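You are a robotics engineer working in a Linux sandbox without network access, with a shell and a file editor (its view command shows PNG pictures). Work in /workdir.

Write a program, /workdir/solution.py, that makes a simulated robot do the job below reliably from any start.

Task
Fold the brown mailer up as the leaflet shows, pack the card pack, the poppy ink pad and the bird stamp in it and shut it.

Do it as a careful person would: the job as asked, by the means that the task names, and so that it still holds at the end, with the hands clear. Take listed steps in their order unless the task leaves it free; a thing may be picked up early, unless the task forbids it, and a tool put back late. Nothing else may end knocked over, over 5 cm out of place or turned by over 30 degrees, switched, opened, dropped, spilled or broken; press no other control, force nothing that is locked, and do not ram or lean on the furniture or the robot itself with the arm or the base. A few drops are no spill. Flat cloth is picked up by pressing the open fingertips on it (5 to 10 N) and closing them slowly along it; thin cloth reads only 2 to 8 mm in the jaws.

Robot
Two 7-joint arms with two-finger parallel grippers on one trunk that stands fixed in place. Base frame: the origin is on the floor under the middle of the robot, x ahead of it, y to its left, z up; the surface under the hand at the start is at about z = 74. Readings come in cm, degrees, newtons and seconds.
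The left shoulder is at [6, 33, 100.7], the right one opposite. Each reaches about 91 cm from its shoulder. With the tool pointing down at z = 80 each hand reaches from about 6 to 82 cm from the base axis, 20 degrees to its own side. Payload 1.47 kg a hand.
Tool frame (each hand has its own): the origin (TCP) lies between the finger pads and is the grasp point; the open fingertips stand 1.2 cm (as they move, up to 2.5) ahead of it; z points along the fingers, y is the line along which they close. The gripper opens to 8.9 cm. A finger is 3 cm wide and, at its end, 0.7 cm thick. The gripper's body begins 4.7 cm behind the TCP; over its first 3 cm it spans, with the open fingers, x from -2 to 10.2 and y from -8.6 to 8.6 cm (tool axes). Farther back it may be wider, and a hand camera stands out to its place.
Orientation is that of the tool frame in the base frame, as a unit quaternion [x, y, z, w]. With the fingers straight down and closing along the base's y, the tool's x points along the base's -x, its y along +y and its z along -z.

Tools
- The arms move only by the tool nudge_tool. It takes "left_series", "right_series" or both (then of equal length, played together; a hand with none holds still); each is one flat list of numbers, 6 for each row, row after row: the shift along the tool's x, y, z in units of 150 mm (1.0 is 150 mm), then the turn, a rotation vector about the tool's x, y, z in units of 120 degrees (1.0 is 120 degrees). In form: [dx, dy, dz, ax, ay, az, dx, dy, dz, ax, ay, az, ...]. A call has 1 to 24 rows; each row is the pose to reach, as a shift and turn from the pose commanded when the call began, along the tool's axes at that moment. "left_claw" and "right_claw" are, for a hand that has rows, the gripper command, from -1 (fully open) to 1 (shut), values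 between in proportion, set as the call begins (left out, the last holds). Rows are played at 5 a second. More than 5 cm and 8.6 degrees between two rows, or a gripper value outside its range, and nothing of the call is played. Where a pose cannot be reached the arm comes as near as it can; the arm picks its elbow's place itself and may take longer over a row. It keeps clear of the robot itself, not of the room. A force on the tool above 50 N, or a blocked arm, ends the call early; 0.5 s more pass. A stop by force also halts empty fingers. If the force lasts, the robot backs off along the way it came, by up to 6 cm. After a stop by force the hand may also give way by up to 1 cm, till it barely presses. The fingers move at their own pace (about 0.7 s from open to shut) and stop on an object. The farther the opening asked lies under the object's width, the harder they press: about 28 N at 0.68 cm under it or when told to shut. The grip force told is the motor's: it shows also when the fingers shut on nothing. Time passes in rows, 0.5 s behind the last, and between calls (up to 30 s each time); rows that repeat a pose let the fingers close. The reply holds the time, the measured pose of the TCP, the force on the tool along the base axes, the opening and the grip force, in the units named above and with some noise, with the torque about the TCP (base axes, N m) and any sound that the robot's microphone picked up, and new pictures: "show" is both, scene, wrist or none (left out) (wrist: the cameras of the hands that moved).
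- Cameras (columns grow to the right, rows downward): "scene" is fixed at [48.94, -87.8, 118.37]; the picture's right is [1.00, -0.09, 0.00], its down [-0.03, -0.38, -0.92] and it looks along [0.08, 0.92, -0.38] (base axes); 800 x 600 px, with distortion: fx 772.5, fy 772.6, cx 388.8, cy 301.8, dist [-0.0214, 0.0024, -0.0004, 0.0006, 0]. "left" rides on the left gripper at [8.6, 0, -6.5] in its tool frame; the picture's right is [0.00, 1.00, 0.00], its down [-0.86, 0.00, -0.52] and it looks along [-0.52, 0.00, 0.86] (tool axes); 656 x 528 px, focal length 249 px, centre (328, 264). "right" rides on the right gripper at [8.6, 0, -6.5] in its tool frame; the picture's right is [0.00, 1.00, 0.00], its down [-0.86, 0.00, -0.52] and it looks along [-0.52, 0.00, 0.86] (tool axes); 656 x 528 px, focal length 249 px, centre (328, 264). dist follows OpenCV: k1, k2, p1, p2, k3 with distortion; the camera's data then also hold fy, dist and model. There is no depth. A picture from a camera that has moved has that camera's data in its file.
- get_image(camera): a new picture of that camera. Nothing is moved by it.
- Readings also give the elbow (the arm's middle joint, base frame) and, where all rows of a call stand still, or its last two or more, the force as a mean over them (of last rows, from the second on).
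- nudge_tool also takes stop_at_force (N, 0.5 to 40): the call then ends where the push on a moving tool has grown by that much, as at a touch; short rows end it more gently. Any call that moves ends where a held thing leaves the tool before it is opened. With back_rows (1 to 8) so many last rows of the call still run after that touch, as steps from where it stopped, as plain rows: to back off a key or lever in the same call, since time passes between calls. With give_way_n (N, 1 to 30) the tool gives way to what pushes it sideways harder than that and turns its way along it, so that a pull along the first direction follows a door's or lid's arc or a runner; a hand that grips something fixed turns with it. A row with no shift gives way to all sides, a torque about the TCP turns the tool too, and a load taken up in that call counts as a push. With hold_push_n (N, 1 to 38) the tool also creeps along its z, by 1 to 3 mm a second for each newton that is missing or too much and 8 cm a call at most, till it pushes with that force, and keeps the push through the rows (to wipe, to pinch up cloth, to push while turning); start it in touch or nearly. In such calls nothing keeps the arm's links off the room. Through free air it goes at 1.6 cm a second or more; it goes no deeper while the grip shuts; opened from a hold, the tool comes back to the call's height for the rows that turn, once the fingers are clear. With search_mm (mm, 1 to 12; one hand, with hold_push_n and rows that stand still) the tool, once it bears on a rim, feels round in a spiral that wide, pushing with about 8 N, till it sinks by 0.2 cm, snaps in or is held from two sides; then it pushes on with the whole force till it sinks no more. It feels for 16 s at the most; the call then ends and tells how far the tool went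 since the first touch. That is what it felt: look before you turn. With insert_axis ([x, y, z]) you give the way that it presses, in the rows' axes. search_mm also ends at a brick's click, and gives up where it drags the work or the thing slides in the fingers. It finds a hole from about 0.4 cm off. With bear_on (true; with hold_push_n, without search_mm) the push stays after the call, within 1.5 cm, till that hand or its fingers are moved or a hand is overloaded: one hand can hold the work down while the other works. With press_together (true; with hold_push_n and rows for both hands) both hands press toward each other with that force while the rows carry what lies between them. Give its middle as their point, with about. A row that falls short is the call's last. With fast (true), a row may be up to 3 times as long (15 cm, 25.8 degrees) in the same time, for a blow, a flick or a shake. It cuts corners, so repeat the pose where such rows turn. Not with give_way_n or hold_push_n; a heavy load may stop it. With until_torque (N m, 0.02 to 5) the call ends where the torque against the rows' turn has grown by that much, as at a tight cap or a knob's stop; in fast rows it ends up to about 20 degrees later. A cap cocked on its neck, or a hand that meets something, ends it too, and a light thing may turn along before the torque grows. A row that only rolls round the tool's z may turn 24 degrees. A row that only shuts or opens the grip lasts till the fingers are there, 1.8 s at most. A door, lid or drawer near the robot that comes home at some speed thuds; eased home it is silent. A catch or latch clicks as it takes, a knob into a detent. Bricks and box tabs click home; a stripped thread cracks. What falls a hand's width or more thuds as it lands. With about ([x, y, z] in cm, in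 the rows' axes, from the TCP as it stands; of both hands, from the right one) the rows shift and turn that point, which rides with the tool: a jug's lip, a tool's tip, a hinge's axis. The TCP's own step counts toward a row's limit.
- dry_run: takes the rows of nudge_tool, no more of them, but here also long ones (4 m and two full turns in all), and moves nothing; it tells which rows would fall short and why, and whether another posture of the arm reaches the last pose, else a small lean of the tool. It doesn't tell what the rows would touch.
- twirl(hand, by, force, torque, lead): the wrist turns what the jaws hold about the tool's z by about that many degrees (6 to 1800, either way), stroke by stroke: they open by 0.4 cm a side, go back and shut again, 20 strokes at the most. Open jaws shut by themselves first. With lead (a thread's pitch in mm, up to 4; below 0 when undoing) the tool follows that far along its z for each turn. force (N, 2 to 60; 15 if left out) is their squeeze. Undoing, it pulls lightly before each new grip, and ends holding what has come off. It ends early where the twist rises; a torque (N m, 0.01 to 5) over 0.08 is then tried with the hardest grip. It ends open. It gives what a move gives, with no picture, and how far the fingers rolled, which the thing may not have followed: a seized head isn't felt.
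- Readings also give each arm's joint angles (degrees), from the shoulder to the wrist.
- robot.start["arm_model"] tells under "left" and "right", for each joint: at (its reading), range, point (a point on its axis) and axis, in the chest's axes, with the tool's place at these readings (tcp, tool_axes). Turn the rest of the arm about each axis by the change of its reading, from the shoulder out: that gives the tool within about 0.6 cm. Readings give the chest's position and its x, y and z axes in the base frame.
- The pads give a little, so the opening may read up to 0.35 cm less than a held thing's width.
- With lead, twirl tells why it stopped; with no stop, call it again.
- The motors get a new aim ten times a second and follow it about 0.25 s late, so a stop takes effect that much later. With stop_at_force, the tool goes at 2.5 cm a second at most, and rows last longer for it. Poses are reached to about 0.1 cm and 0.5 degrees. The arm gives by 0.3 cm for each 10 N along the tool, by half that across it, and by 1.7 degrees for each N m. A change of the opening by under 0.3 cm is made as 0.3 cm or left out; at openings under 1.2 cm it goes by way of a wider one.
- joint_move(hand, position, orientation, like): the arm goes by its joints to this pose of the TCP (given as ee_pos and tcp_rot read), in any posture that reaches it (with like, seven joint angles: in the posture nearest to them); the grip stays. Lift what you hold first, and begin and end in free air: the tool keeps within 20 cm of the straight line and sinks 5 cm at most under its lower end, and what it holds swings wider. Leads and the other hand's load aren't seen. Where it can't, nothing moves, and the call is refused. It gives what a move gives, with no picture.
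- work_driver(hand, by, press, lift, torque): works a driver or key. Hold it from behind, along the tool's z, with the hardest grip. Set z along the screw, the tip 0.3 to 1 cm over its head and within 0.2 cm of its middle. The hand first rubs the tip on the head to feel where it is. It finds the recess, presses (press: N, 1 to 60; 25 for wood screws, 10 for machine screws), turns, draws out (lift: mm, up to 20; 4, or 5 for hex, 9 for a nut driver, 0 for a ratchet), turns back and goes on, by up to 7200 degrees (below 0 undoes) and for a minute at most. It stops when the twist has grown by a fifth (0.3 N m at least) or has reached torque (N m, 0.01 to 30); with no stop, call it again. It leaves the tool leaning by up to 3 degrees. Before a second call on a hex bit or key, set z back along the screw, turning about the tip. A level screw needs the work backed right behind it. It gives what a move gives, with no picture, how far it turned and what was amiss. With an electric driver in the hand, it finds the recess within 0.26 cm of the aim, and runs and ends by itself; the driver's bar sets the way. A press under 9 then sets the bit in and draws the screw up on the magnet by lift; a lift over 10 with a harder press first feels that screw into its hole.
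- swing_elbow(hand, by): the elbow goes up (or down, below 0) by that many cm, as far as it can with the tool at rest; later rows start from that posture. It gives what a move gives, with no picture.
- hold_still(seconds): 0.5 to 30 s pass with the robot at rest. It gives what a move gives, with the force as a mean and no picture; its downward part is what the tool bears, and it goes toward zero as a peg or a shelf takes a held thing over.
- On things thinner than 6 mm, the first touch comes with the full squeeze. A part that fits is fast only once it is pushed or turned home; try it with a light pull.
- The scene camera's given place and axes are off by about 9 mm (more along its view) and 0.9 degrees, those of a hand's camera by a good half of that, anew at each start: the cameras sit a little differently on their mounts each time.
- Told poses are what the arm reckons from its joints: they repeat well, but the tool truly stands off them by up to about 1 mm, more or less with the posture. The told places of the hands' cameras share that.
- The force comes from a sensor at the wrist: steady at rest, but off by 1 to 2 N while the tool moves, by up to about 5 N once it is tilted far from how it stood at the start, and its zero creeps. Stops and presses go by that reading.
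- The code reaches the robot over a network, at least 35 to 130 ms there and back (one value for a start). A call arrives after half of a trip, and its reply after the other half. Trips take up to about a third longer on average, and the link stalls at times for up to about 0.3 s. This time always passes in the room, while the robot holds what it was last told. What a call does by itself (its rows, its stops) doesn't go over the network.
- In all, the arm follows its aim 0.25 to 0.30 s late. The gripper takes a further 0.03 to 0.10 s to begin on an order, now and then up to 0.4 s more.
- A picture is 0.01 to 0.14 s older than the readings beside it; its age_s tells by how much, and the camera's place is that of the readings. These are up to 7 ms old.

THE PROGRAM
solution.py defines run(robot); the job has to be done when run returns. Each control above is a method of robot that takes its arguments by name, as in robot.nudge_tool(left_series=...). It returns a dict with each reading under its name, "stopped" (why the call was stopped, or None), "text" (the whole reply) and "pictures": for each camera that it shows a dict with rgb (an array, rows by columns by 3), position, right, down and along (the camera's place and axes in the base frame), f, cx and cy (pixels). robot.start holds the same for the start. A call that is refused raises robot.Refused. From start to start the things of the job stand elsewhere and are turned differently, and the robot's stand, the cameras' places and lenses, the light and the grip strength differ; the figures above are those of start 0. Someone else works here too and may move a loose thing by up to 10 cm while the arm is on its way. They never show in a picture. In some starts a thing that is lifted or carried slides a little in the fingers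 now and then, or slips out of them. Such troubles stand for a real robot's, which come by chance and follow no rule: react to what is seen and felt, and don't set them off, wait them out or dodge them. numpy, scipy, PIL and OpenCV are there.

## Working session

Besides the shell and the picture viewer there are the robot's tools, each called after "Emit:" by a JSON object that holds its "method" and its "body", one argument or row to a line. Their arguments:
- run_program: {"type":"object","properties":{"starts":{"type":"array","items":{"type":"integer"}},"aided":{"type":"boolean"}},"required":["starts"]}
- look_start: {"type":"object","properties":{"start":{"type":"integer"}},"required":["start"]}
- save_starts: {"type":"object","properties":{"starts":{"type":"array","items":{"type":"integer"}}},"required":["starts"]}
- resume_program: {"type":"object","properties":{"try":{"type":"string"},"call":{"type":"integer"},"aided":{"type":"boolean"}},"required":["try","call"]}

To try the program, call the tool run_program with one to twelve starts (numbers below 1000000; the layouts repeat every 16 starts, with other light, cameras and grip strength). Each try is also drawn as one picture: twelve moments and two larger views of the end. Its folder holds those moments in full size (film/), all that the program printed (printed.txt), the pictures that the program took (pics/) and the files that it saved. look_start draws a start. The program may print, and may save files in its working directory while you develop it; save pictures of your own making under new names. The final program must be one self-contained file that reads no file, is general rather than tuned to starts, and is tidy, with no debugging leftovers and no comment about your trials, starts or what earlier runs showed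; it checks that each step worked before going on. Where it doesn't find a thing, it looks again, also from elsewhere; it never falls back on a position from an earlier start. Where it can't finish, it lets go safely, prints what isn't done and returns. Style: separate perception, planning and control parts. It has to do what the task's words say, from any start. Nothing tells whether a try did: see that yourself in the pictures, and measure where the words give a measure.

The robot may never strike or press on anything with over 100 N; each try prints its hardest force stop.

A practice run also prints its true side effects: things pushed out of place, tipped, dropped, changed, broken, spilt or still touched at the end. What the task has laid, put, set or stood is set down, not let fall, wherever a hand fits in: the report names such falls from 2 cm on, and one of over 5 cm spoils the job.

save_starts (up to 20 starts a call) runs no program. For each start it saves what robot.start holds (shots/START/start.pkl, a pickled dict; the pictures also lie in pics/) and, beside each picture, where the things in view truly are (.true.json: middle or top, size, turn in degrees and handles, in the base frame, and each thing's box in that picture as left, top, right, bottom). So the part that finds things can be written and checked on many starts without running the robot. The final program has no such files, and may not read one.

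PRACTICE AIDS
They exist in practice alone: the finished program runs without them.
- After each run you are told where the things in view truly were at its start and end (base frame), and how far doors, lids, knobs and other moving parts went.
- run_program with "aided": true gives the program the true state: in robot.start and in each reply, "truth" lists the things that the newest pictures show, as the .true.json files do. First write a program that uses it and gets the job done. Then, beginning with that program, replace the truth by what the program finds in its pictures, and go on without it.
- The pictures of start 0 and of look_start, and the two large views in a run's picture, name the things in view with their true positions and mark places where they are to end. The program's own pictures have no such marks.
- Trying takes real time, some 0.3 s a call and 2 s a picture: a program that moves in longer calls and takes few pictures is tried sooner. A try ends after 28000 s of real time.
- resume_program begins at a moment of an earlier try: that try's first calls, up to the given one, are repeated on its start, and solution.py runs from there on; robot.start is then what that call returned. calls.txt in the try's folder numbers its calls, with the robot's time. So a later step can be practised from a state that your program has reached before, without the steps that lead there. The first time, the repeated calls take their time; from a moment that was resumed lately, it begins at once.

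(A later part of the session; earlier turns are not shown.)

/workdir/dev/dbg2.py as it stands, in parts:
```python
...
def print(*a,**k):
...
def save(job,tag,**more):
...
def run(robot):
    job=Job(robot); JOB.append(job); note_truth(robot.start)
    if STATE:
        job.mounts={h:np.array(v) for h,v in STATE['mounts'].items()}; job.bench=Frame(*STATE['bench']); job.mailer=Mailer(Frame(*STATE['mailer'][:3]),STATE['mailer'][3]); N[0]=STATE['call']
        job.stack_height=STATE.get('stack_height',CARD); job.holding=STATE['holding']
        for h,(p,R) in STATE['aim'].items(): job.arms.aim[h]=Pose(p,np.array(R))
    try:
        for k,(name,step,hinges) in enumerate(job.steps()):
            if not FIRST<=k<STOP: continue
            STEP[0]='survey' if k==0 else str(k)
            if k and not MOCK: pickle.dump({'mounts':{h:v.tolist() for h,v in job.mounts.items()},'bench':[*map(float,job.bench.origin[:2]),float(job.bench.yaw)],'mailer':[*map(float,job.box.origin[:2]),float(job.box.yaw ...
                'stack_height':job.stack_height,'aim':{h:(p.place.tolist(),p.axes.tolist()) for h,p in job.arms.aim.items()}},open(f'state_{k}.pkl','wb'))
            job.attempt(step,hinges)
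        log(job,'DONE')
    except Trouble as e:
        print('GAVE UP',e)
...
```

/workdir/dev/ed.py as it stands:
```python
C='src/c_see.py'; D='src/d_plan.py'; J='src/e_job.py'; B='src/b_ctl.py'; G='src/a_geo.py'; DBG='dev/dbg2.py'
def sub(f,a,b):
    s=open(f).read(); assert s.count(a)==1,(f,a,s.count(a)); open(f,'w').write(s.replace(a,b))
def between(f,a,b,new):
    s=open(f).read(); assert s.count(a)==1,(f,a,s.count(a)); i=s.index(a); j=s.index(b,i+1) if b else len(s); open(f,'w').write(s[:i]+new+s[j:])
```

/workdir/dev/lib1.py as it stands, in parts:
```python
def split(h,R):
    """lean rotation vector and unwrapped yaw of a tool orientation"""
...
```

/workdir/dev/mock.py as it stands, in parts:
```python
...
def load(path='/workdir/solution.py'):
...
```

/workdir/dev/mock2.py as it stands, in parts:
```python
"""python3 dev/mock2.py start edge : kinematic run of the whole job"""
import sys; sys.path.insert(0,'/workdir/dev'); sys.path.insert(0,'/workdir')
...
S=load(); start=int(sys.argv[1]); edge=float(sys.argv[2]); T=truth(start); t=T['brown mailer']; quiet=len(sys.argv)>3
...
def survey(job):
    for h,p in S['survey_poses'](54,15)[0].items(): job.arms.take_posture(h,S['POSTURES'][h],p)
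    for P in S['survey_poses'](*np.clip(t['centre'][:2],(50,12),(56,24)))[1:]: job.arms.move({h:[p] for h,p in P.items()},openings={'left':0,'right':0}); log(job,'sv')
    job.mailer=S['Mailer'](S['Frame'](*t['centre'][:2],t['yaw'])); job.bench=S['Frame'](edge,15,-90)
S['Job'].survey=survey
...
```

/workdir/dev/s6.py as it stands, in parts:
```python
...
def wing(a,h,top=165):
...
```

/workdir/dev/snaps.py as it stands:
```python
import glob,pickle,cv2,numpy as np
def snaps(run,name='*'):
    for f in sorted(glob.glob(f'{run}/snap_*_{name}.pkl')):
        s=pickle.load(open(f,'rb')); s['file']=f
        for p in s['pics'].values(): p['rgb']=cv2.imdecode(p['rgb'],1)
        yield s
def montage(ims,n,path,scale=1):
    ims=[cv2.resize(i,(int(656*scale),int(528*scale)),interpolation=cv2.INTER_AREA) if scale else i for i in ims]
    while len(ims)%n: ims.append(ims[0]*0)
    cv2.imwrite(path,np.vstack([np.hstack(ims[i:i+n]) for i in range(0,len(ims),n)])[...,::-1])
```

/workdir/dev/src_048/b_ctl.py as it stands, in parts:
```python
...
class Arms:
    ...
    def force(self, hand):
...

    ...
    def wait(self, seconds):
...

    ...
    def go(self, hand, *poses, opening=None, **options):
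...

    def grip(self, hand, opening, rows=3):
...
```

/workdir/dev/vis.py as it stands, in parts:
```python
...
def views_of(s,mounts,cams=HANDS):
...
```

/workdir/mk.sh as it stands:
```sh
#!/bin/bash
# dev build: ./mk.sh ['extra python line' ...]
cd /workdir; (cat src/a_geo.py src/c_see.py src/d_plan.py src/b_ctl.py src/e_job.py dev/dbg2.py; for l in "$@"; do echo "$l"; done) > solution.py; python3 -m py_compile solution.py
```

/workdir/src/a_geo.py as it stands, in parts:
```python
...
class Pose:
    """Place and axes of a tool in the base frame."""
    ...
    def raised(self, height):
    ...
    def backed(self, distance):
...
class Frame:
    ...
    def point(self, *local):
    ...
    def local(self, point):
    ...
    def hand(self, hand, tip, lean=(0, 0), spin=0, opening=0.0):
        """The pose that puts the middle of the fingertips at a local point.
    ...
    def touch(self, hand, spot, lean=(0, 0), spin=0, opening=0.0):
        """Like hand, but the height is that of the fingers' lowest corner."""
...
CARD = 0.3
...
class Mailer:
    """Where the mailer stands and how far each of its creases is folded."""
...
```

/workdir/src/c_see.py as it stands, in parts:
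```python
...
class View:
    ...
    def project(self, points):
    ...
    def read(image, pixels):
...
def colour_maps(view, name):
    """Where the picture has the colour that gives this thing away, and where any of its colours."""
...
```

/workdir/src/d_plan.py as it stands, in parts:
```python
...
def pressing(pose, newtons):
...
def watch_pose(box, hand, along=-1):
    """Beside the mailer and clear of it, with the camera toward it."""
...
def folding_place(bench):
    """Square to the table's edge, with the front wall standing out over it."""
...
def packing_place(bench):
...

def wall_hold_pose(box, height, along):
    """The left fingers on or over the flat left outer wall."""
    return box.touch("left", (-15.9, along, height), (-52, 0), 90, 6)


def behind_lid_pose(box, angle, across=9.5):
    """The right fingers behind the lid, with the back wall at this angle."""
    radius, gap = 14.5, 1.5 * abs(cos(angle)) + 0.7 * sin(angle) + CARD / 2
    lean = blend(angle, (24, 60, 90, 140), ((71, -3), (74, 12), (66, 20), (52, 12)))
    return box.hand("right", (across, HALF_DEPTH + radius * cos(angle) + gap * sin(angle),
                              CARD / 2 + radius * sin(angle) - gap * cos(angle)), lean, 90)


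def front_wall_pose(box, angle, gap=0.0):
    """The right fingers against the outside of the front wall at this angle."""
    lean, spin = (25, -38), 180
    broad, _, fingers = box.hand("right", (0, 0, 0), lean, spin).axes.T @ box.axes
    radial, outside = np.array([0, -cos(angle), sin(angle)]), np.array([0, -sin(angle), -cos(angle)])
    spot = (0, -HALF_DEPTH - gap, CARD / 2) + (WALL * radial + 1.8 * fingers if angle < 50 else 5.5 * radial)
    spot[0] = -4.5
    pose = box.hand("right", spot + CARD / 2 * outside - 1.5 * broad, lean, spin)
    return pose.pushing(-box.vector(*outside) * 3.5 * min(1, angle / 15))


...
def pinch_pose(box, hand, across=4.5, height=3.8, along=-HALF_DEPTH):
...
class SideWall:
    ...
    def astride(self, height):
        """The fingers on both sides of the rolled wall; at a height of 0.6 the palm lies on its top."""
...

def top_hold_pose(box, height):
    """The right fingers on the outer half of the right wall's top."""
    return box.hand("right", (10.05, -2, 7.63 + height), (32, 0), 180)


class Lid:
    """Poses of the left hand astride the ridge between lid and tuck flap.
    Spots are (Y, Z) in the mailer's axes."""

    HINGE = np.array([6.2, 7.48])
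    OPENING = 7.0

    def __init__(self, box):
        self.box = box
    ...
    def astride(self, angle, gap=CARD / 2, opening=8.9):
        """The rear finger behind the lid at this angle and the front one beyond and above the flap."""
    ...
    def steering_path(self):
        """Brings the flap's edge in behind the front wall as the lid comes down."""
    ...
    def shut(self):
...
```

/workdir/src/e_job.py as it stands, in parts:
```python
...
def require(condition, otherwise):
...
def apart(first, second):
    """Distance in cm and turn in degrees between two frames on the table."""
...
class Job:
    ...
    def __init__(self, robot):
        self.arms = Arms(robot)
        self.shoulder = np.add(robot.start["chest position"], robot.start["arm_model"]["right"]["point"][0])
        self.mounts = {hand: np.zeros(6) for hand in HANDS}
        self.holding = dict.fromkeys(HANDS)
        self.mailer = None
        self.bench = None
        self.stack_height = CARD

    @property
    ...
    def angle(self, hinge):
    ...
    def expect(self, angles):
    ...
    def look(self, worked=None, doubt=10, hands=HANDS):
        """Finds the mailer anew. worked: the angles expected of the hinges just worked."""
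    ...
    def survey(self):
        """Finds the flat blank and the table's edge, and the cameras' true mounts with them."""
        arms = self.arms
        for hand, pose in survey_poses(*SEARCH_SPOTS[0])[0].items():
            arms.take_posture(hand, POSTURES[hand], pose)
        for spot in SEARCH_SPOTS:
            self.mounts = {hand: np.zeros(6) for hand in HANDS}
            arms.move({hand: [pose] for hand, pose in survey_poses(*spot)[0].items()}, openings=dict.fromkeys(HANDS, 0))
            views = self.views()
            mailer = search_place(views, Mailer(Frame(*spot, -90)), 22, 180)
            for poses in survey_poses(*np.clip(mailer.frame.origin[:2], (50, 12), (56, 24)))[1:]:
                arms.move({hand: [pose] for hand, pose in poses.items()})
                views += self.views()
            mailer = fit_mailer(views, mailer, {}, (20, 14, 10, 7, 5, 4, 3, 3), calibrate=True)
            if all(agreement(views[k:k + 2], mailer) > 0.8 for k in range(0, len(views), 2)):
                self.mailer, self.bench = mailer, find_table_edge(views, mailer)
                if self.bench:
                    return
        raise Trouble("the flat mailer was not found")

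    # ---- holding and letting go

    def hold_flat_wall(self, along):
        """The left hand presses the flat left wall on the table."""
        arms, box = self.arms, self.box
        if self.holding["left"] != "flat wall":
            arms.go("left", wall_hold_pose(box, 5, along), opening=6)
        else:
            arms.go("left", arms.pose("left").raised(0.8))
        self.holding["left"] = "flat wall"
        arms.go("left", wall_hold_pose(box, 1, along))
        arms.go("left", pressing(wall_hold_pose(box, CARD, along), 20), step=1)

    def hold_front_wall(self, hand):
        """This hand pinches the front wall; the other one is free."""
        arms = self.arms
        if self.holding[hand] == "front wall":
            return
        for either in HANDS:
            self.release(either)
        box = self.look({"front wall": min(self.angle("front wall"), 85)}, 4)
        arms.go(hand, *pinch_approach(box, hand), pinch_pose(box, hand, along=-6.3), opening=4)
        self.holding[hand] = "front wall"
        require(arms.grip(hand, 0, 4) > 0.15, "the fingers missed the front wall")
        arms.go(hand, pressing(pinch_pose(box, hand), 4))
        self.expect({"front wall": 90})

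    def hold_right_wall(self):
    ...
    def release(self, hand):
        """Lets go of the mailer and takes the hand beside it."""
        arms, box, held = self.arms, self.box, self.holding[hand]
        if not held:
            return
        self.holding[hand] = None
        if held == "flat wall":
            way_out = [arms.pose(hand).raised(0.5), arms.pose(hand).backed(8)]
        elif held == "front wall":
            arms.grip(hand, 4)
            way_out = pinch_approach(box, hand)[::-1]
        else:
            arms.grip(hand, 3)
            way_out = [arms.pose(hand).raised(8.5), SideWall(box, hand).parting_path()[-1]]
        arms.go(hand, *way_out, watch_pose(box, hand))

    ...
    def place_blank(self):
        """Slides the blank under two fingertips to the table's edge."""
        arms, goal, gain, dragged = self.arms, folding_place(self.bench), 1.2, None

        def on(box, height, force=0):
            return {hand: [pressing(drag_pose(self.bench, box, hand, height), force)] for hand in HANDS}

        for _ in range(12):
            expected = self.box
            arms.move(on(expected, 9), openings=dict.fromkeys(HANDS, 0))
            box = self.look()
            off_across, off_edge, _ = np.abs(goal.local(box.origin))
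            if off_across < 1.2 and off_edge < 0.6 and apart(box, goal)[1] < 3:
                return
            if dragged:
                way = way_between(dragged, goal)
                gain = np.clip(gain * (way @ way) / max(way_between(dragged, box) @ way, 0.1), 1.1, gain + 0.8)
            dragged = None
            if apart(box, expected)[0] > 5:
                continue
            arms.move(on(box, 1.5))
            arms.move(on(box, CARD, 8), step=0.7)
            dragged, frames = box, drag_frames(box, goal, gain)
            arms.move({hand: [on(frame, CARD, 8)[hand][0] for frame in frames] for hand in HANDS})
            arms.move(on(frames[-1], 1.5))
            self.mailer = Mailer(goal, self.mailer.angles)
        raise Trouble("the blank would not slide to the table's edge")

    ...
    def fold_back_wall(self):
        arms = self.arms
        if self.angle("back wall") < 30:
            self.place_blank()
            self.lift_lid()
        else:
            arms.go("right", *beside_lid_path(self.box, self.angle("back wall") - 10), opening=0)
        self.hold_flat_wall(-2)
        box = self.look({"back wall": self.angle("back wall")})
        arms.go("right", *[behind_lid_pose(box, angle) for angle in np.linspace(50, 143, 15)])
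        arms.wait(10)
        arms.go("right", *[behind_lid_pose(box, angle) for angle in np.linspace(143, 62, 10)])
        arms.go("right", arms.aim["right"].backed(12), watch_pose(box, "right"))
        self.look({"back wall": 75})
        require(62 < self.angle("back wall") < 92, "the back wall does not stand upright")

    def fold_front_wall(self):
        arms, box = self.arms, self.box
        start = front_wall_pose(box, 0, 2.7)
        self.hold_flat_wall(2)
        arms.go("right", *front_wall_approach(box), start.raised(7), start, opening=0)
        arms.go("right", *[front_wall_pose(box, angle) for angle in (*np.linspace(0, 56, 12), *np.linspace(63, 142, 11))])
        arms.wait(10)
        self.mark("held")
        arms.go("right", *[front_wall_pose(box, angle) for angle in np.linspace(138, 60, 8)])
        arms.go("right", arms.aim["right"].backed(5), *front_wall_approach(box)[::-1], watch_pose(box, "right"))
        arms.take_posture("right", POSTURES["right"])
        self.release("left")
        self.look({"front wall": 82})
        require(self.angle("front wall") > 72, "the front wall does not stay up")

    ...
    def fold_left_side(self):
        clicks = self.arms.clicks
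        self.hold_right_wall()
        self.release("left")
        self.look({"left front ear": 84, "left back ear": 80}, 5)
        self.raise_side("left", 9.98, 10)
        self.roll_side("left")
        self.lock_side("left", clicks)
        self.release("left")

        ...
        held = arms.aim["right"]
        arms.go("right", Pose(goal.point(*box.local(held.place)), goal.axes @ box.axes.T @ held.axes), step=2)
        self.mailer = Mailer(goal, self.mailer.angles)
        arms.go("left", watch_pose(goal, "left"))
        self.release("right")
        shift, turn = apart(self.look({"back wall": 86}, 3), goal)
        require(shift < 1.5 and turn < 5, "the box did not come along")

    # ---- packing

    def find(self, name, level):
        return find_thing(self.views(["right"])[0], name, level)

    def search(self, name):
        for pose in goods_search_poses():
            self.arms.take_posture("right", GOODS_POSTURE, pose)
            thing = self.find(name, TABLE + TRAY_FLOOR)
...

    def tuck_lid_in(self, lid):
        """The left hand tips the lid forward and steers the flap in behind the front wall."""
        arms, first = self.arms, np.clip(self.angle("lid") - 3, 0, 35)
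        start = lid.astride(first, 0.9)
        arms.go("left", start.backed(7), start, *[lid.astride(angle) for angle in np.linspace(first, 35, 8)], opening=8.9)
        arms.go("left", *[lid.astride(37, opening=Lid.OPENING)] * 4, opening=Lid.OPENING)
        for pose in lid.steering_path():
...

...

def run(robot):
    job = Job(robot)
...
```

```bash
cd /workdir && mkdir -p dev/src_051 && cp src/*.py dev/src_051/ && cat > /tmp/e.py <<'EOF'
exec(open('dev/ed.py').read())
# flat wall holder
between(D,'def wall_hold_pose(','def behind_lid_pose','''def wall_hold_pose(box, spot, height):
    """The left fingers on or over this spot of the flat left outer wall."""
    return box.touch("left", (*spot, height), (-52, 0), 90, 6)


''')
sub(D,'spot[0] = -4.5','spot[0] = -6')
between(J,'    def hold_flat_wall(','    def hold_front_wall','''    def hold_flat_wall(self, *spot):
        """The left hand presses this spot of the flat left wall on the table."""
        arms, box = self.arms, self.box
        if self.holding["left"] != "flat wall":
            arms.go("left", wall_hold_pose(box, spot, 5), opening=6)
        else:
            arms.go("left", arms.pose("left").raised(0.8))
        self.holding["left"] = "flat wall"
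        arms.go("left", wall_hold_pose(box, spot, 1))
        arms.go("left", pressing(wall_hold_pose(box, spot, CARD), 20), step=1)

    def slide_to_place(self, hand):
        """The hand that holds the mailer slides it to where it is being worked on."""
        box, goal, held = self.box, self.place, self.arms.aim[hand]
        self.arms.go(hand, Pose(goal.point(*box.local(held.place)), goal.axes @ box.axes.T @ held.axes), step=2)
        self.mailer = Mailer(goal, self.mailer.angles)

''')
sub(J,'self.hold_flat_wall(-2)','self.hold_flat_wall(-15.7, -2)')
sub(J,'self.hold_flat_wall(2)','self.hold_flat_wall(-15, 2.1)')
sub(J,'''        """This hand pinches the front wall; the other one is free."""''','''        """This hand pinches the front wall and keeps the mailer in its place; the other one is free."""''')
sub(J,'''        arms.go(hand, pressing(pinch_pose(box, hand), 4))
        self.expect({"front wall": 90})''','''        arms.go(hand, pinch_pose(box, hand))
        self.slide_to_place(hand)
        arms.go(hand, pressing(arms.aim[hand], 4))
        self.expect({"front wall": 90})''')
sub(J,'''        self.bench = None
''','''        self.bench = None
        self.place = None
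''')
sub(J,'''                if self.bench:
                    return
''','''                if self.bench:
                    self.place = folding_place(self.bench)
                    return
''')
sub(J,'arms, goal, gain, dragged = self.arms, folding_place(self.bench), 1.2, None','arms, goal, gain, dragged = self.arms, self.place, 1.2, None')
between(J,'''        self.hold_right_wall()
        arms, box, goal = self.arms, self.look(), packing_place(self.bench)''','    # ---- packing','''        self.place = packing_place(self.bench)
        self.hold_right_wall()
        self.look()
        self.slide_to_place("right")
        self.arms.go("left", watch_pose(self.box, "left"))
        self.release("right")
        shift, turn = apart(self.look({"back wall": 86}, 3), self.place)
        require(shift < 1.5 and turn < 5, "the box did not come along")

''')
# lid holder
between(D,'def top_hold_pose(','class Lid','''def top_hold_pose(box, height):
    """The right fingertips on or over the outer edge of the right wall's top, clear of the wing."""
    return box.hand("right", (10.65, -1, 7.42 + height), (18, 0), 270, 5)


def top_hold_approach(box):
    return [box.hand("right", (21, -2, 16), (30, 0), 180), box.hand("right", (16, -1, 13), (22, 0), 270),
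            top_hold_pose(box, 3)]


''')
between(J,'    def tuck_lid_in(','def run(robot)','''    def hold_wall_top(self):
        arms, box = self.arms, self.box
        arms.go("right", *top_hold_approach(box), top_hold_pose(box, 0.7), opening=5)
        unloaded = arms.force("right")[2]
        arms.go("right", pressing(top_hold_pose(box, 0), 18), step=0.5)
        self.holding["right"] = "wall top"
        return unloaded

    def tuck_lid_in(self, lid, unloaded):
        """The left hand tips the lid forward and steers the flap in behind the front wall."""
        arms, first = self.arms, np.clip(self.angle("lid") - 3, 0, 35)

        def push(*poses, **options):
            require(arms.force("right")[2] > unloaded + 5, "the fingers slid off the right wall")
            arms.go("left", *poses, **options)
            self.mark("steer")
            require(np.linalg.norm(arms.force("left")) < 13, "the tuck flap does not go in")

        start = lid.astride(first, 0.9)
        push(start.backed(7), start, opening=8.9)
        for angles in np.linspace(first, 35, 9).reshape(3, 3):
            push(*map(lid.astride, angles))
        push(*[lid.astride(37, opening=Lid.OPENING)] * 4, opening=Lid.OPENING)
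        for pose in lid.steering_path():
            push(pose, step=0.5)

    def shut_lid(self):
        if self.angle("lid") < 25:
            self.hold_front_wall("right")
            self.release("right")
        arms, box = self.arms, self.look()
        lid, unloaded = Lid(box), self.hold_wall_top()
        arms.go("left", box.hand("left", (-18, -2, 27), (-10, 0), 200), opening=Lid.OPENING)
        if self.angle("lid") < 65:
            self.tuck_lid_in(lid, unloaded)
        else:
            arms.go("left", lid.shut().raised(12), lid.shut().raised(5))
        arms.go("left", pressing(lid.shut(), 20), step=0.5)
        self.mark("pressed")
        arms.wait(20)
        arms.go("left", lid.shut().raised(2), step=0.5)
        arms.go("left", lid.shut().raised(10), box.hand("left", (-18, -2, 20), (-20, 0), 200), watch_pose(box, "left", 10))
        self.release("right")
        arms.go("right", watch_pose(box, "right", 10))
        arms.wait(5)
        self.expect({"tuck flap": 90, "left lid wing": 90, "right lid wing": 90})
        self.look({"lid": 75}, 10)
        require(self.angle("lid") + self.angle("back wall") > 172, "the lid is not shut")


''')
sub(J,'''        elif held == "front wall":
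            arms.grip(hand, 4)''','''        elif held == "wall top":
            way_out = top_hold_approach(box)[::-1]
        elif held == "front wall":
            arms.grip(hand, 4)''')
sub(DBG,"job.stack_height=STATE.get(","job.place=(packing_place if FIRST>7 else folding_place)(job.bench); job.stack_height=STATE.get(")
sub('dev/mock2.py',"job.bench=S['Frame'](edge,15,-90)","job.bench=S['Frame'](edge,15,-90); job.place=S['folding_place'](job.bench)")
EOF
python3 /tmp/e.py && ./mk.sh && cat dev/mock.py | head -90; python3 dev/mock2.py 3 44.2 | tail -42 | cut -c1-170
```

```text
"""kinematic mock: python3 dev/mock.py [x y yaw] runs solution.py and prints the worst margins per log() section"""
import sys; sys.path.insert(0,'/workdir/dev'); sys.path.insert(0,'/workdir')
from kin import *
from scipy.spatial import ConvexHull
import cv2
def track(K,q,p,R):
    for it in range(12):
        pp,RR,P,A=K.fk(q)
        e=np.r_[p-pp,25*Rot.from_matrix(R@RR.T).as_rotvec()]; n=np.linalg.norm(e)
        if n<.02: break
        J=np.vstack([np.cross(A,pp-P).T,25*A.T])
        q=q+np.degrees(J.T@np.linalg.solve(J@J.T+np.eye(6)*.3,e*min(1,2.5/n)))
    return q,n
def margins(K,q):
    pp,RR,P,A=K.fk(q); J=np.vstack([np.cross(A,pp-P).T,25*A.T])
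    m=np.minimum(q-K.rng[:,0],K.rng[:,1]-q); return m.min(),int(m.argmin())+1,np.linalg.svd(J)[1][-1]
def segd(a,b,c,d):
    t=np.linspace(0,1,12)[:,None]; P=a+(b-a)*t; Q=c+(d-c)*t; return np.linalg.norm(P[:,None]-Q[None],axis=2).min()
_H={}
def hulls(w):
    k=round(w,1)
    if k not in _H:
        B=hand_boxes(w); B.append(np.array([[4.3*np.cos(a),4.3*np.sin(a),z] for a in np.arange(8)*np.pi/4 for z in (-15,-28)]))
        pts=[]
        for v in B:
            h=ConvexHull(v); e={tuple(sorted((s[i],s[(i+1)%3]))) for s in h.simplices for i in range(3)}
            pts+=[v[i]+(v[j]-v[i])*t for i,j in e for t in (0,.33,.66,1)]
        _H[k]=([ConvexHull(v).equations for v in B],np.unique(np.round(pts,2),axis=0),B)
    return _H[k]
PART=['fing','fing2','knuck']*2+['body','box','cam','brack','wrist']
def dist_pts(p,R,w,pts):
    L=(pts-p)@R; d=np.array([(L@E[:,:3].T+E[:,3]).max(1).min() for E in hulls(w)[0]]); return d
def hand_hand(a,b):
    d=dist_pts(*a,hulls(b[2])[1]@b[1].T+b[0]); return d.min()
def card_pts(S,m,angles,res=.5):
    out={}
    for n,(T,t) in S['fold'](angles).items():
        poly=np.array(S['PANELS'][n][3],np.float32); lo,hi=poly.min(0),poly.max(0)
        g=[(x,y) for x in np.arange(lo[0],hi[0],res) for y in np.arange(lo[1],hi[1],res) if cv2.pointPolygonTest(poly,(float(x),float(y)),False)>0]
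        g+=[a+(b-a)*k for a,b in zip(poly,np.roll(poly,1,0)) for k in np.linspace(0,1,int(np.linalg.norm(b-a)/.3)+2)]
        g=np.c_[np.array(g),np.full(len(g),.15)]; out[n]=(g@T.T+t)@m.axes.T+m.origin
    return out
def clear(S,m,angles,pose,w,lim=1.5):
    o=[]
    for n,pts in card_pts(S,m,angles).items():
        d=dist_pts(pose.place,pose.axes,w,pts)-.15
        if d.min()<lim: o.append(f"{S['SH'].get(n,n)}:"+'/'.join(f'{PART[i]}{d[i]:.1f}' for i in np.argsort(d)[:2] if d[i]<lim))
    z=(hulls(w)[1]@pose.axes.T+pose.place)[:,2].min()-74
    return ' '.join(o)+f' z{z:.1f}'
def draw(S,m,angles,hands,az=-60,el=20,sc=11,size=420,ctr=(0,3,9)):
    f=-np.array([np.cos(np.radians(el))*np.cos(np.radians(az)),np.cos(np.radians(el))*np.sin(np.radians(az)),np.sin(np.radians(el))]); r=np.cross(f,[0,0,1]); r/=np.linalg.norm(r); u=np.cross(r,f)
    zb=np.full((size,size),1e9); im=np.full((size,size,3),235,np.uint8); F=[]
    for n,(T,t) in S['fold'](angles).items():
        poly=np.array(S['PANELS'][n][3]); F.append((np.c_[poly,np.full(len(poly),.15)]@T.T+t,(90,160,220),1))
    for (pose,w),col in zip(hands,((200,120,90),(110,190,110),(150,150,150),(150,150,150))):
        for v in hulls(w)[2]:
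            V=m.local(v@pose.axes.T+pose.place); F+=[(V[s],col,0) for s in ConvexHull(v).simplices]
    yy,xx=np.mgrid[:size,:size]
    for V,col,edge in F:
        V=V-ctr; P=np.c_[size/2+sc*V@r,size/2-sc*V@u,V@f]; n=np.cross(V-V.mean(0),np.roll(V,1,0)-V.mean(0)).sum(0); n/=np.linalg.norm(n)+1e-9
        k=np.linalg.lstsq(np.c_[P[:,:2],np.ones(len(P))],P[:,2],rcond=None)[0]; M=np.zeros((size,size),np.uint8); pp=[np.round(P[:,:2]).astype(np.int32)]; cv2.fillPoly(M,pp,1)
        if edge: cv2.polylines(M,pp,True,2)
        d=np.clip(k[0]*xx+k[1]*yy+k[2],P[:,2].min(),P[:,2].max()); ok=(M>0)&(d<zb); zb[ok]=d[ok]; im[ok]=np.array(col)*(.55+.45*abs(n@unit3(np.array([.3,-.5,.8])))); im[ok&(M==2)]=0
    return im
def unit3(v): return v/np.linalg.norm(v)
class Mock:
    class Refused(Exception): pass
    def __init__(s,box,start=15):
        st=pickle.load(open(f'/workdir/shots/{start}/start.pkl','rb')); s.q={h:np.array(st[h+'_joint angles'],float) for h in KIN}; s.w={h:8.9 for h in KIN}; s.t=0; s.box=list(box); s.reset()
        s.cmd={h:KIN[h].fk(s.q[h])[:2] for h in KIN}; s.start=s.rep()
    def reset(s): s.worst={h:[999,0,99,0] for h in KIN}; s.hh=s.aa=99; s.moved=set()
    def rep(s):
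        r={'t':s.t,'stopped':None,'text':'','pictures':{},'truth':[{'name':'brown mailer','centre':[s.box[0],s.box[1],74.1],'yaw':s.box[2],'tilt':0}]}
        for h in KIN:
            p,R=s.cmd[h]; r.update({h+'_ee_pos':list(p),h+'_tcp_rot':list(Rot.from_matrix(R).as_quat()),h+'_ft_force':[0,0,0],h+'_wrist_torque':[0,0,0],h+'_width':round(s.w[h],1),h+'_joint angles':list(s.q[h])})
        return r
    def check(s):
        s.hh=min(s.hh,hand_hand(*[(*s.cmd[h],s.w[h]) for h in KIN]))
        A,B=(KIN[h].caps(s.q[h]) for h in KIN); s.aa=min(s.aa,min(segd(a[0],a[1],b[0],b[1])-a[2]-b[2] for a in A[2:] for b in B[2:]))
    def nudge_tool(s,**a):
        c0=dict(s.cmd); ser={h:np.reshape(a[h+'_series'],(-1,6)) for h in KIN if a.get(h+'_series')}
        for h in ser:
            if h+'_claw' in a: s.w[h]=(1-a[h+'_claw'])*4.45
        n=len(next(iter(ser.values())))
        for i in range(n):
            for h,v in ser.items():
                p=c0[h][0]+c0[h][1]@v[i,:3]*15; R=c0[h][1]@Rot.from_rotvec(np.radians(v[i,3:]*120)).as_matrix(); q0=s.q[h]
                s.q[h],e=track(KIN[h],q0,p,R); s.cmd[h]=(p,R); m,j,sv=margins(KIN[h],s.q[h]); W=s.worst[h]; s.moved.add(h)
                if m<W[0]: W[0],W[1]=m,j
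                W[2]=min(W[2],sv if e<.1 else -e); W[3]=max(W[3],abs(s.q[h]-q0).max())
6:seated     t203 |l lim33(J2) sv8.4 dq7 [88 -82 -109 96 -23 76 -107] |r lim38(J7) sv7.4 dq7 [48 50 -0 76 -2 53 -131] hh19 aa38
6:look       t207 |l lim31(J7) sv9.7 dq4 [86 -75 -90 123 -50 66 -144] hh8 aa20
6:creased    t210 |l lim27(J7) sv11.7 dq4 [101 -58 -91 129 -67 68 -135] hh6 aa8
6:closed     t220 |l lim22(J7) sv11.6 dq5 [101 -61 -99 129 -74 64 -135] hh5 aa5
6:palm       t223 |l lim40(J7) sv11.7 dq1 [103 -62 -102 129 -77 62 -134] hh8 aa10
7:look       t228 |l lim36(J7) sv9.8 dq7 [85 -66 -98 100 -22 81 -97] hh8 aa10
7:look       t236 |l lim50(J2) sv10.1 dq4 [91 -65 -97 110 -22 69 -89] |r lim35(J7) sv7.8 dq5 [17 13 -6 121 61 55 -120] hh19 aa36
8:look       t244 |r lim34(J4) sv8.5 dq7 [10 28 6 115 -5 37 -67] hh31 aa60
8:carried    t249 |r lim27(J7) sv5.0 dq14 [32 53 24 57 -20 73 -127] hh12 aa27
8:carried    t250 |r lim48(J7) sv5.6 dq6 [32 59 22 62 -21 63 -126] hh11 aa26
9:look       t264 |r lim33(J7) sv5.1 dq14 [6 41 8 92 -7 47 -62] hh10 aa26
9:carried    t270 |r lim30(J7) sv5.0 dq14 [29 54 29 57 -24 75 -125] hh12 aa27
9:carried    t271 |r lim50(J7) sv5.5 dq5 [29 58 28 61 -26 66 -124] hh11 aa27
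10:look       t286 |r lim35(J7) sv5.0 dq15 [5 60 10 59 -10 62 -74] hh11 aa26
10:carried    t291 |r lim31(J7) sv5.0 dq14 [29 55 31 56 -26 75 -125] hh13 aa27
10:carried    t292 |r lim51(J7) sv5.4 dq4 [28 58 30 61 -27 68 -124] hh11 aa27
11:look       t303 |r lim36(J7) sv5.0 dq14 [-24 16 39 122 50 46 -114] hh11 aa26
11:look       t341 |l lim44(J4) sv10.8 dq8 [106 -54 -107 137 -32 32 -70] |r lim39(J5) sv8.8 dq13 [-14 14 21 113 58 63 -106] hh7 aa28
12:look       t357 |r lim16(J7) sv6.0 dq11 [-19 18 30 119 61 54 -123] hh7 aa25
13:look       t360 |l lim44(J4) sv10.4 dq8 [91 -64 -97 110 -21 69 -89] hh22 aa43
13:look       t383 |l lim32(J2) sv5.4 dq17 [92 -70 -97 105 -16 72 -91] |r lim55(J4) sv6.8 dq12 [10 34 33 116 38 17 -90] hh5 aa25
14:look       t386 |r lim55(J4) sv6.8 dq9 [-17 15 30 121 52 48 -115] hh17 aa43
14:steer      t401 |l lim50(J2) sv2.5 dq10 [60 47 -66 79 41 96 84] |r lim60(J4) sv9.4 dq9 [23 29 12 106 16 36 111] hh6 aa12
14:steer      t402 |l lim72(J2) sv7.7 dq2 [61 46 -67 81 40 98 84] hh6 aa11
14:steer      t403 |l lim72(J2) sv7.7 dq1 [61 46 -66 82 40 101 84] hh6 aa11
14:steer      t404 |l lim72(J2) sv7.8 dq1 [60 46 -65 82 39 105 84] hh6 aa10
14:steer      t406 |l lim70(J2) sv7.7 dq4 [57 48 -63 78 40 106 84] hh6 aa11
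14:steer      t407 |l lim71(J2) sv8.0 dq5 [75 42 -72 100 40 83 82] hh5 aa9
14:steer      t409 |l lim63(J4) sv8.9 dq6 [93 39 -81 118 44 61 81] hh5 aa9
14:steer      t410 |l lim51(J4) sv9.6 dq5 [104 39 -84 130 53 42 77] hh5 aa9
14:steer      t411 |l lim47(J4) sv9.1 dq3 [106 39 -82 134 59 32 74] hh5 aa9
14:steer      t412 |l lim49(J4) sv9.7 dq4 [103 40 -81 132 57 36 75] hh5 aa9
14:steer      t413 |l lim52(J4) sv10.2 dq5 [100 40 -80 129 55 41 76] hh5 aa9
14:steer      t414 |l lim54(J4) sv10.3 dq4 [98 40 -79 127 53 45 77] hh5 aa8
14:steer      t414 |l lim56(J4) sv10.2 dq5 [96 40 -79 125 51 49 78] hh5 aa8
14:steer      t415 |l lim59(J4) sv10.1 dq5 [92 40 -77 122 49 54 78] hh5 aa8
14:steer      t416 |l lim63(J4) sv9.9 dq5 [88 41 -75 118 47 60 79] hh5 aa8
14:steer      t417 |l lim67(J4) sv9.7 dq6 [83 42 -72 114 46 65 80] hh5 aa8
14:pressed    t418 |l lim68(J4) sv9.8 dq2 [79 44 -69 111 46 69 79] hh5 aa8
14:look       t459 |l lim42(J7) sv3.3 dq11 [2 46 -37 77 62 97 -133] |r lim59(J4) sv9.0 dq10 [-12 34 27 95 39 52 -105] hh5 aa8
14:DONE       t459 hh99 aa99
3 t 459 {'8': (3.1, 'right outer wall', 'fing2', '[17 -2 7]'), '9': (3.2, 'right wall top', 'fing', '[13 -2 13]'), '10': (3.2, 'right wall top', 'fing', '[13 -2 13]')}
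```

```bash
cd /workdir && ls shots | tr '\n' ' '; python3 - <<'EOF'
import glob,pickle
for f in sorted(glob.glob('runs/0[45][128]_start*/state_1.pkl')):
    s=pickle.load(open(f,'rb')); print(f.split('/')[1],[round(v,1) for v in s['bench']])
EOF
for e in 39.25 44.2; do for s in 0 3 7 13; do (python3 dev/mock2.py $s $e > /tmp/m_${s}_$e.txt &) ; done; done; sleep 100; for f in /tmp/m_*_*.txt; do echo $f; grep -E '^14:steer' $f | head -1 | cut -c1-170;  grep -E '^14:look' $f | tail -1 | cut -c1-170; grep -E '^2:' $f | cut -c1-170; done
```

```text
0 1 10 11 12 13 14 15 2 3 4 5 6 7 8 9 042_start0 [39.2, 8.0, -90.5]
042_start1 [44.2, 19.8, -90.0]
042_start13 [39.4, 26.3, -90.5]
042_start15 [39.4, 23.5, -90.0]
042_start7 [39.5, 24.0, -90.0]
042_start9 [39.2, 21.3, -90.0]
048_start0 [39.2, 8.0, -90.5]
048_start1 [44.2, 19.8, -90.0]
048_start13 [39.3, 26.2, -90.0]
048_start15 [39.4, 23.5, -90.0]
048_start7 [39.5, 24.0, -90.0]
048_start9 [39.2, 21.3, -90.0]
051_start0 [39.2, 8.0, -90.5]
051_start10 [39.2, 16.2, -90.0]
051_start13 [39.4, 26.2, -90.0]
051_start3 [39.3, 18.2, -90.0]
051_start5 [39.2, 24.2, -90.0]
051_start7 [39.5, 24.0, -90.0]
/tmp/m_0_39.25.txt
14:steer      t407 |l lim49(J2) sv7.0 dq9 [58 26 -48 95 22 82 95] |r lim50(J4) sv8.8 dq10 [16 23 22 117 12 31 116] hh6 aa12
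14:look       t465 |l lim41(J2) sv6.7 dq9 [102 -75 -95 94 -30 75 -83] |r lim50(J4) sv8.7 dq10 [-11 25 24 108 47 51 -111] hh5 aa8
2:held       t90 |l lim49(J2) sv10.7 dq6 [91 -67 -117 113 -15 60 -110] |r lim34(J3) sv4.7 dq15 [-85 -60 141 94 11 -0 72] hh5 aa25
2:look       t100 |l lim49(J2) sv9.9 dq6 [77 -52 -103 110 -10 77 -109] |r lim34(J3) sv4.3 dq16 [1 8 29 130 66 38 -114] hh5 aa25
/tmp/m_0_44.2.txt
14:steer      t406 |l lim50(J2) sv2.5 dq10 [60 47 -66 79 41 96 84] |r lim60(J4) sv9.4 dq9 [23 29 12 106 16 36 111] hh6 aa12
14:look       t465 |l lim42(J7) sv3.3 dq11 [2 46 -37 77 62 97 -133] |r lim59(J4) sv9.0 dq10 [-12 34 27 95 39 52 -105] hh5 aa8
2:held       t90 |l lim45(J2) sv9.9 dq7 [99 -71 -118 103 -16 62 -108] |r lim25(J7) sv6.7 dq18 [42 57 23 79 -94 29 128] hh5 aa25
2:look       t100 |l lim45(J2) sv9.1 dq6 [88 -56 -106 100 -11 78 -106] |r lim37(J7) sv6.7 dq19 [-4 16 33 121 57 37 -109] hh5 aa25
/tmp/m_13_39.25.txt
14:steer      t412 |l lim49(J2) sv7.0 dq9 [58 26 -48 95 22 82 95] |r lim50(J4) sv8.8 dq10 [16 23 22 117 12 31 116] hh6 aa12
14:look       t471 |l lim41(J2) sv6.7 dq9 [102 -75 -95 94 -30 75 -83] |r lim50(J4) sv8.7 dq10 [-11 25 24 108 47 51 -111] hh5 aa8
2:held       t87 |l lim43(J2) sv10.8 dq7 [88 -73 -114 113 -22 61 -105] |r lim35(J2) sv4.9 dq11 [-71 -76 122 86 75 15 29] hh5 aa25
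2:look       t97 |l lim44(J2) sv10.2 dq6 [76 -58 -99 110 -16 78 -104] |r lim40(J2) sv5.2 dq12 [1 8 29 130 66 38 -114] hh5 aa25
/tmp/m_13_44.2.txt
14:steer      t411 |l lim50(J2) sv2.5 dq10 [60 47 -66 79 41 96 84] |r lim60(J4) sv9.4 dq9 [23 29 12 106 16 36 111] hh6 aa12
14:look       t470 |l lim42(J7) sv3.3 dq11 [2 46 -37 77 62 97 -133] |r lim59(J4) sv9.0 dq10 [-12 34 27 95 39 52 -105] hh5 aa8
2:held       t86 |l lim40(J2) sv10.0 dq7 [97 -76 -114 102 -22 64 -103] |r lim27(J7) sv5.4 dq19 [37 59 32 79 -99 34 128] hh5 aa25
2:look       t96 |l lim40(J2) sv9.2 dq6 [86 -62 -102 100 -17 80 -101] |r lim38(J7) sv5.2 dq19 [-4 16 33 121 57 37 -109] hh5 aa25
/tmp/m_3_39.25.txt
14:steer      t401 |l lim49(J2) sv7.0 dq9 [58 26 -48 95 22 82 95] |r lim50(J4) sv8.8 dq10 [16 23 22 117 12 31 116] hh6 aa12
14:look       t460 |l lim41(J2) sv6.7 dq9 [102 -75 -95 94 -30 75 -83] |r lim50(J4) sv8.7 dq10 [-11 25 24 108 47 51 -111] hh5 aa8
2:held       t86 |l lim45(J2) sv10.7 dq6 [89 -71 -115 113 -20 61 -107] |r lim39(J3) sv6.0 dq14 [-79 -65 136 90 45 4 45] hh5 aa25
2:look       t97 |l lim46(J2) sv10.1 dq6 [76 -56 -100 110 -14 78 -105] |r lim39(J3) sv6.1 dq14 [1 8 29 130 66 38 -114] hh5 aa25
/tmp/m_3_44.2.txt
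14:steer      t401 |l lim50(J2) sv2.5 dq10 [60 47 -66 79 41 96 84] |r lim60(J4) sv9.4 dq9 [23 29 12 106 16 36 111] hh6 aa12
14:look       t459 |l lim42(J7) sv3.3 dq11 [2 46 -37 77 62 97 -133] |r lim59(J4) sv9.0 dq10 [-12 34 27 95 39 52 -105] hh5 aa8
2:held       t86 |l lim41(J2) sv9.9 dq7 [97 -75 -115 103 -20 63 -105] |r lim26(J7) sv6.2 dq19 [39 58 28 79 -97 32 128] hh5 aa25
2:look       t96 |l lim42(J2) sv9.2 dq6 [87 -60 -103 100 -15 79 -103] |r lim37(J7) sv6.0 dq19 [-4 16 33 121 57 37 -109] hh5 aa25
/tmp/m_7_39.25.txt
14:steer      t404 |l lim49(J2) sv7.0 dq9 [58 26 -48 95 22 82 95] |r lim50(J4) sv8.8 dq10 [16 23 22 117 12 31 116] hh6 aa12
14:look       t462 |l lim41(J2) sv6.7 dq9 [102 -75 -95 94 -30 75 -83] |r lim50(J4) sv8.7 dq10 [-11 25 24 108 47 51 -111] hh5 aa8
2:held       t87 |l lim44(J2) sv10.7 dq7 [89 -72 -115 113 -21 61 -106] |r lim35(J2) sv5.0 dq11 [-71 -76 122 86 75 14 29] hh5 aa25
2:look       t98 |l lim45(J2) sv10.1 dq6 [76 -57 -100 110 -15 78 -104] |r lim41(J2) sv5.3 dq12 [1 8 29 130 66 38 -114] hh5 aa25
/tmp/m_7_44.2.txt
14:steer      t403 |l lim50(J2) sv2.5 dq10 [60 47 -66 79 41 96 84] |r lim60(J4) sv9.4 dq9 [23 29 12 106 16 36 111] hh6 aa12
14:look       t461 |l lim42(J7) sv3.3 dq11 [2 46 -37 77 62 97 -133] |r lim59(J4) sv9.0 dq10 [-12 34 27 95 39 52 -105] hh5 aa8
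2:held       t86 |l lim40(J2) sv10.0 dq7 [97 -76 -114 103 -21 64 -104] |r lim27(J7) sv5.4 dq19 [37 59 32 79 -99 34 128] hh5 aa25
2:look       t96 |l lim41(J2) sv9.2 dq6 [86 -61 -102 100 -16 79 -102] |r lim38(J7) sv5.2 dq19 [-4 16 33 121 57 37 -109] hh5 aa25
```

```bash
cd /workdir && cat dev/tfind.py dev/vis.py && python3 dev/tfind.py 'runs/0[45][128]_start*' 2>&1 | tail -70 | cut -c1-150
```

```text
exec(open('/workdir/dev/vis.py').read())
_fb=fit_block; SC=[]
def fit_block(*a):
    r=_fb(*a); SC.append(r); return r
rows=[]
for run in sorted(glob.glob(sys.argv[1])):
  for s in snaps(run,'find'):
    if 'right' not in s['pics']: continue
    v=views_of(s,s['mounts'],['right'])[0]
    for name in GOODS:
        t=s['truth'].get(name)
        if not t or name not in s['seen']: continue
        lev=t['centre'][2]-GOODS[name][2]/2
        SC.clear(); g=find_thing(v,name,lev,0.2)
        c=np.array(t['centre']); px,d=v.project(c); vis=30<px[0]<626 and 30<px[1]<498 and v.read(v.clear,px[None])[0]>.9
        good=[sc for sc,f in SC if np.linalg.norm(f.origin[:2]-c[:2])<1.5]; bad=[sc for sc,f in SC if np.linalg.norm(f.origin[:2]-c[:2])>=1.5]
        inbox=c[1]>4
        e=np.linalg.norm(g.origin[:2]-c[:2]) if g else 99
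        rows.append((name,inbox,name==s['name'],vis,max(good,default=0),max(bad,default=0),e,abs((g.yaw-t['yaw']+90)%180-90) if g else 99,s['file']))
for name in GOODS:
    for ib in (False,True):
        R=[r for r in rows if r[0]==name and r[1]==ib and r[3] and r[2]]
        if R: print(name,'box' if ib else 'tray',len(R),'good',np.sort([r[4] for r in R])[:8].round(2),'err',np.sort([r[6] for r in R if r[4]>.6])[-3:].round(2),'yaw',np.sort([r[7] for r in R if r[4]>.6])[-3:].round(0))
    print('   worst false',[(round(r[5],2),r[8][5:30]) for r in sorted([r for r in rows if r[0]==name],key=lambda r:-r[5])[:4]])
    print('   worst true',[(round(r[4],2),r[8][5:30]) for r in sorted([r for r in rows if r[0]==name and r[3] and r[2]],key=lambda r:r[4])[:4]])
import sys,glob,time; sys.path.insert(0,'/workdir/dev')
from snaps import *
import os
for f in os.environ.get('SRC','a_geo c_see').split(): exec(open(f'/workdir/src/{f}.py').read())
def views_of(s,mounts,cams=HANDS):
    r=s['reply']; hands={h:(Pose(r[h+'_ee_pos'],Rotation.from_quat(r[h+'_tcp_rot']).as_matrix()),r[h+'_width']) for h in HANDS}
    return [View(h,s['pics'][h],mounts[h],hands) for h in cams if h in s['pics']]
def true_mailer(s):
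    T=s['truth']; t=T['brown mailer']
    return Mailer(Frame(*t['centre'][:2],t['yaw']),{k:v['now'] for k,v in T.items() if 'now' in v and k in PANELS})
def overlay(view,m,z=2,reach=4):
    im=np.exp(view.colour)-4; im=np.clip(255*(np.clip(im,0,255)/255)**.8,0,255); im[view.clear<.5]=im[view.clear<.5]*.7+(0,0,50)
    im=cv2.resize(im.astype(np.uint8),None,fx=z,fy=z,interpolation=cv2.INTER_CUBIC); r=Rims(view,m)
    if len(r.points):
        off,sure=r.match(reach)
        for p,o,su in zip(r.pixels,r.outer,sure): cv2.circle(im,tuple(np.round((p+.5)*z-.5).astype(int).tolist()),1 if z<2 else 2,((0,255,0) if o else (0,255,255)) if su>.3 else (255,0,0) if o else (255,0,255),-1)
    return im
def err(m,t): return np.r_[t.frame.local(m.frame.origin)[:2],(m.frame.yaw-t.frame.yaw+180)%360-180]
card pack tray 26 good [0.   0.5  0.5  0.5  0.74 0.77 0.77 0.79] err [0.27 0.28 0.29] yaw [0. 1. 1.]
card pack box 10 good [0.   0.68 0.68 0.74 0.75 0.75 0.75 0.75] err [0.24 0.26 0.28] yaw [1. 1. 1.]
   worst false [(np.float32(0.53), '048_start9/snap_47_find.p'), (np.float32(0.52), '048_start9/snap_46_find.p'), (np.float32(0.48), '051_start13/snap
   worst true [(0, '042_start0/snap_26_find.p'), (0, '042_start7/snap_29_find.p'), (np.float32(0.5), '051_start13/snap_26_find.'), (np.float32(0.5), '
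poppy ink pad tray 21 good [0.72 0.74 0.8  0.82 0.84 0.85 0.87 0.92] err [0.21 0.22 0.32] yaw [1. 2. 2.]
poppy ink pad box 5 good [0.66 0.75 0.78 0.81 0.86] err [0.21 0.21 0.23] yaw [0. 1. 2.]
   worst false [(np.float32(0.54), '048_start9/snap_34_find.p'), (np.float32(0.53), '048_start9/snap_44_find.p'), (np.float32(0.52), '048_start9/snap_
   worst true [(np.float32(0.66), '042_start13/snap_28_find.'), (np.float32(0.72), '051_start7/snap_29_find.p'), (np.float32(0.74), '051_start5/snap_2
bird stamp tray 20 good [0.75 0.75 0.78 0.8  0.8  0.81 0.86 0.86] err [0.23 0.3  0.37] yaw [1. 1. 2.]
bird stamp box 5 good [0.48 0.67 0.67 0.7  0.83] err [0.43 0.45 0.49] yaw [88. 90. 90.]
   worst false [(np.float32(0.59), '042_start0/snap_28_find.p'), (np.float32(0.59), '048_start1/snap_24_find.p'), (np.float32(0.57), '042_start1/snap_
   worst true [(np.float32(0.48), '042_start0/snap_32_find.p'), (np.float32(0.67), '048_start1/snap_31_find.p'), (np.float32(0.67), '042_start9/snap_3
```

```bash
cd /workdir && cat > dev/t7.py <<'EOF'
exec(open('/workdir/dev/vis.py').read())
tiles=[]
name='card pack'
for run in sorted(glob.glob('runs/0[45][128]_start*')):
  n=0
  for s in snaps(run,'find'):
    if 'right' not in s['pics'] or s['name']!=name or name not in s['seen']: continue
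    t=s['truth'][name]; c=np.array(t['centre'])
    if c[1]>4: continue
    v=views_of(s,s['mounts'],['right'])[0]; px,d=v.project(c)
    if not(30<px[0]<626 and 30<px[1]<498): continue
    n+=1
    if n>1: continue
    tel,col=colour_maps(v,name); r=int(v.focal*8/d); x,y=px.astype(int)
    crop=lambda im: cv2.resize(cv2.getRectSubPix(im.astype(np.float32),(2*r,2*r),(int(x),int(y))),(160,160))
    rgb=crop(s['pics']['right']['rgb']); m=crop(np.dstack([col,col,tel])*255)
    tiles.append(np.vstack([rgb,m]).clip(0,255).astype(np.uint8)); print(s['file'],end=' ')
tiles=tiles[:14]+[np.zeros_like(tiles[0])]*(14-len(tiles[:14]))
from PIL import Image
Image.fromarray(np.vstack([np.hstack(tiles[:7]),np.hstack(tiles[7:])])).save('v/m.png')
EOF
python3 dev/t7.py
```

```text
runs/042_start0/snap_24_find.pkl runs/042_start1/snap_23_find.pkl runs/042_start13/snap_24_find.pkl runs/042_start15/snap_23_find.pkl runs/042_start7/snap_28_find.pkl runs/042_start9/snap_23_find.pkl runs/048_start1/snap_23_find.pkl runs/048_start9/snap_23_find.pkl runs/051_start0/snap_24_find.pkl runs/051_start13/snap_26_find.pkl runs/051_start5/snap_25_find.pkl runs/051_start7/snap_25_find.pkl 
```

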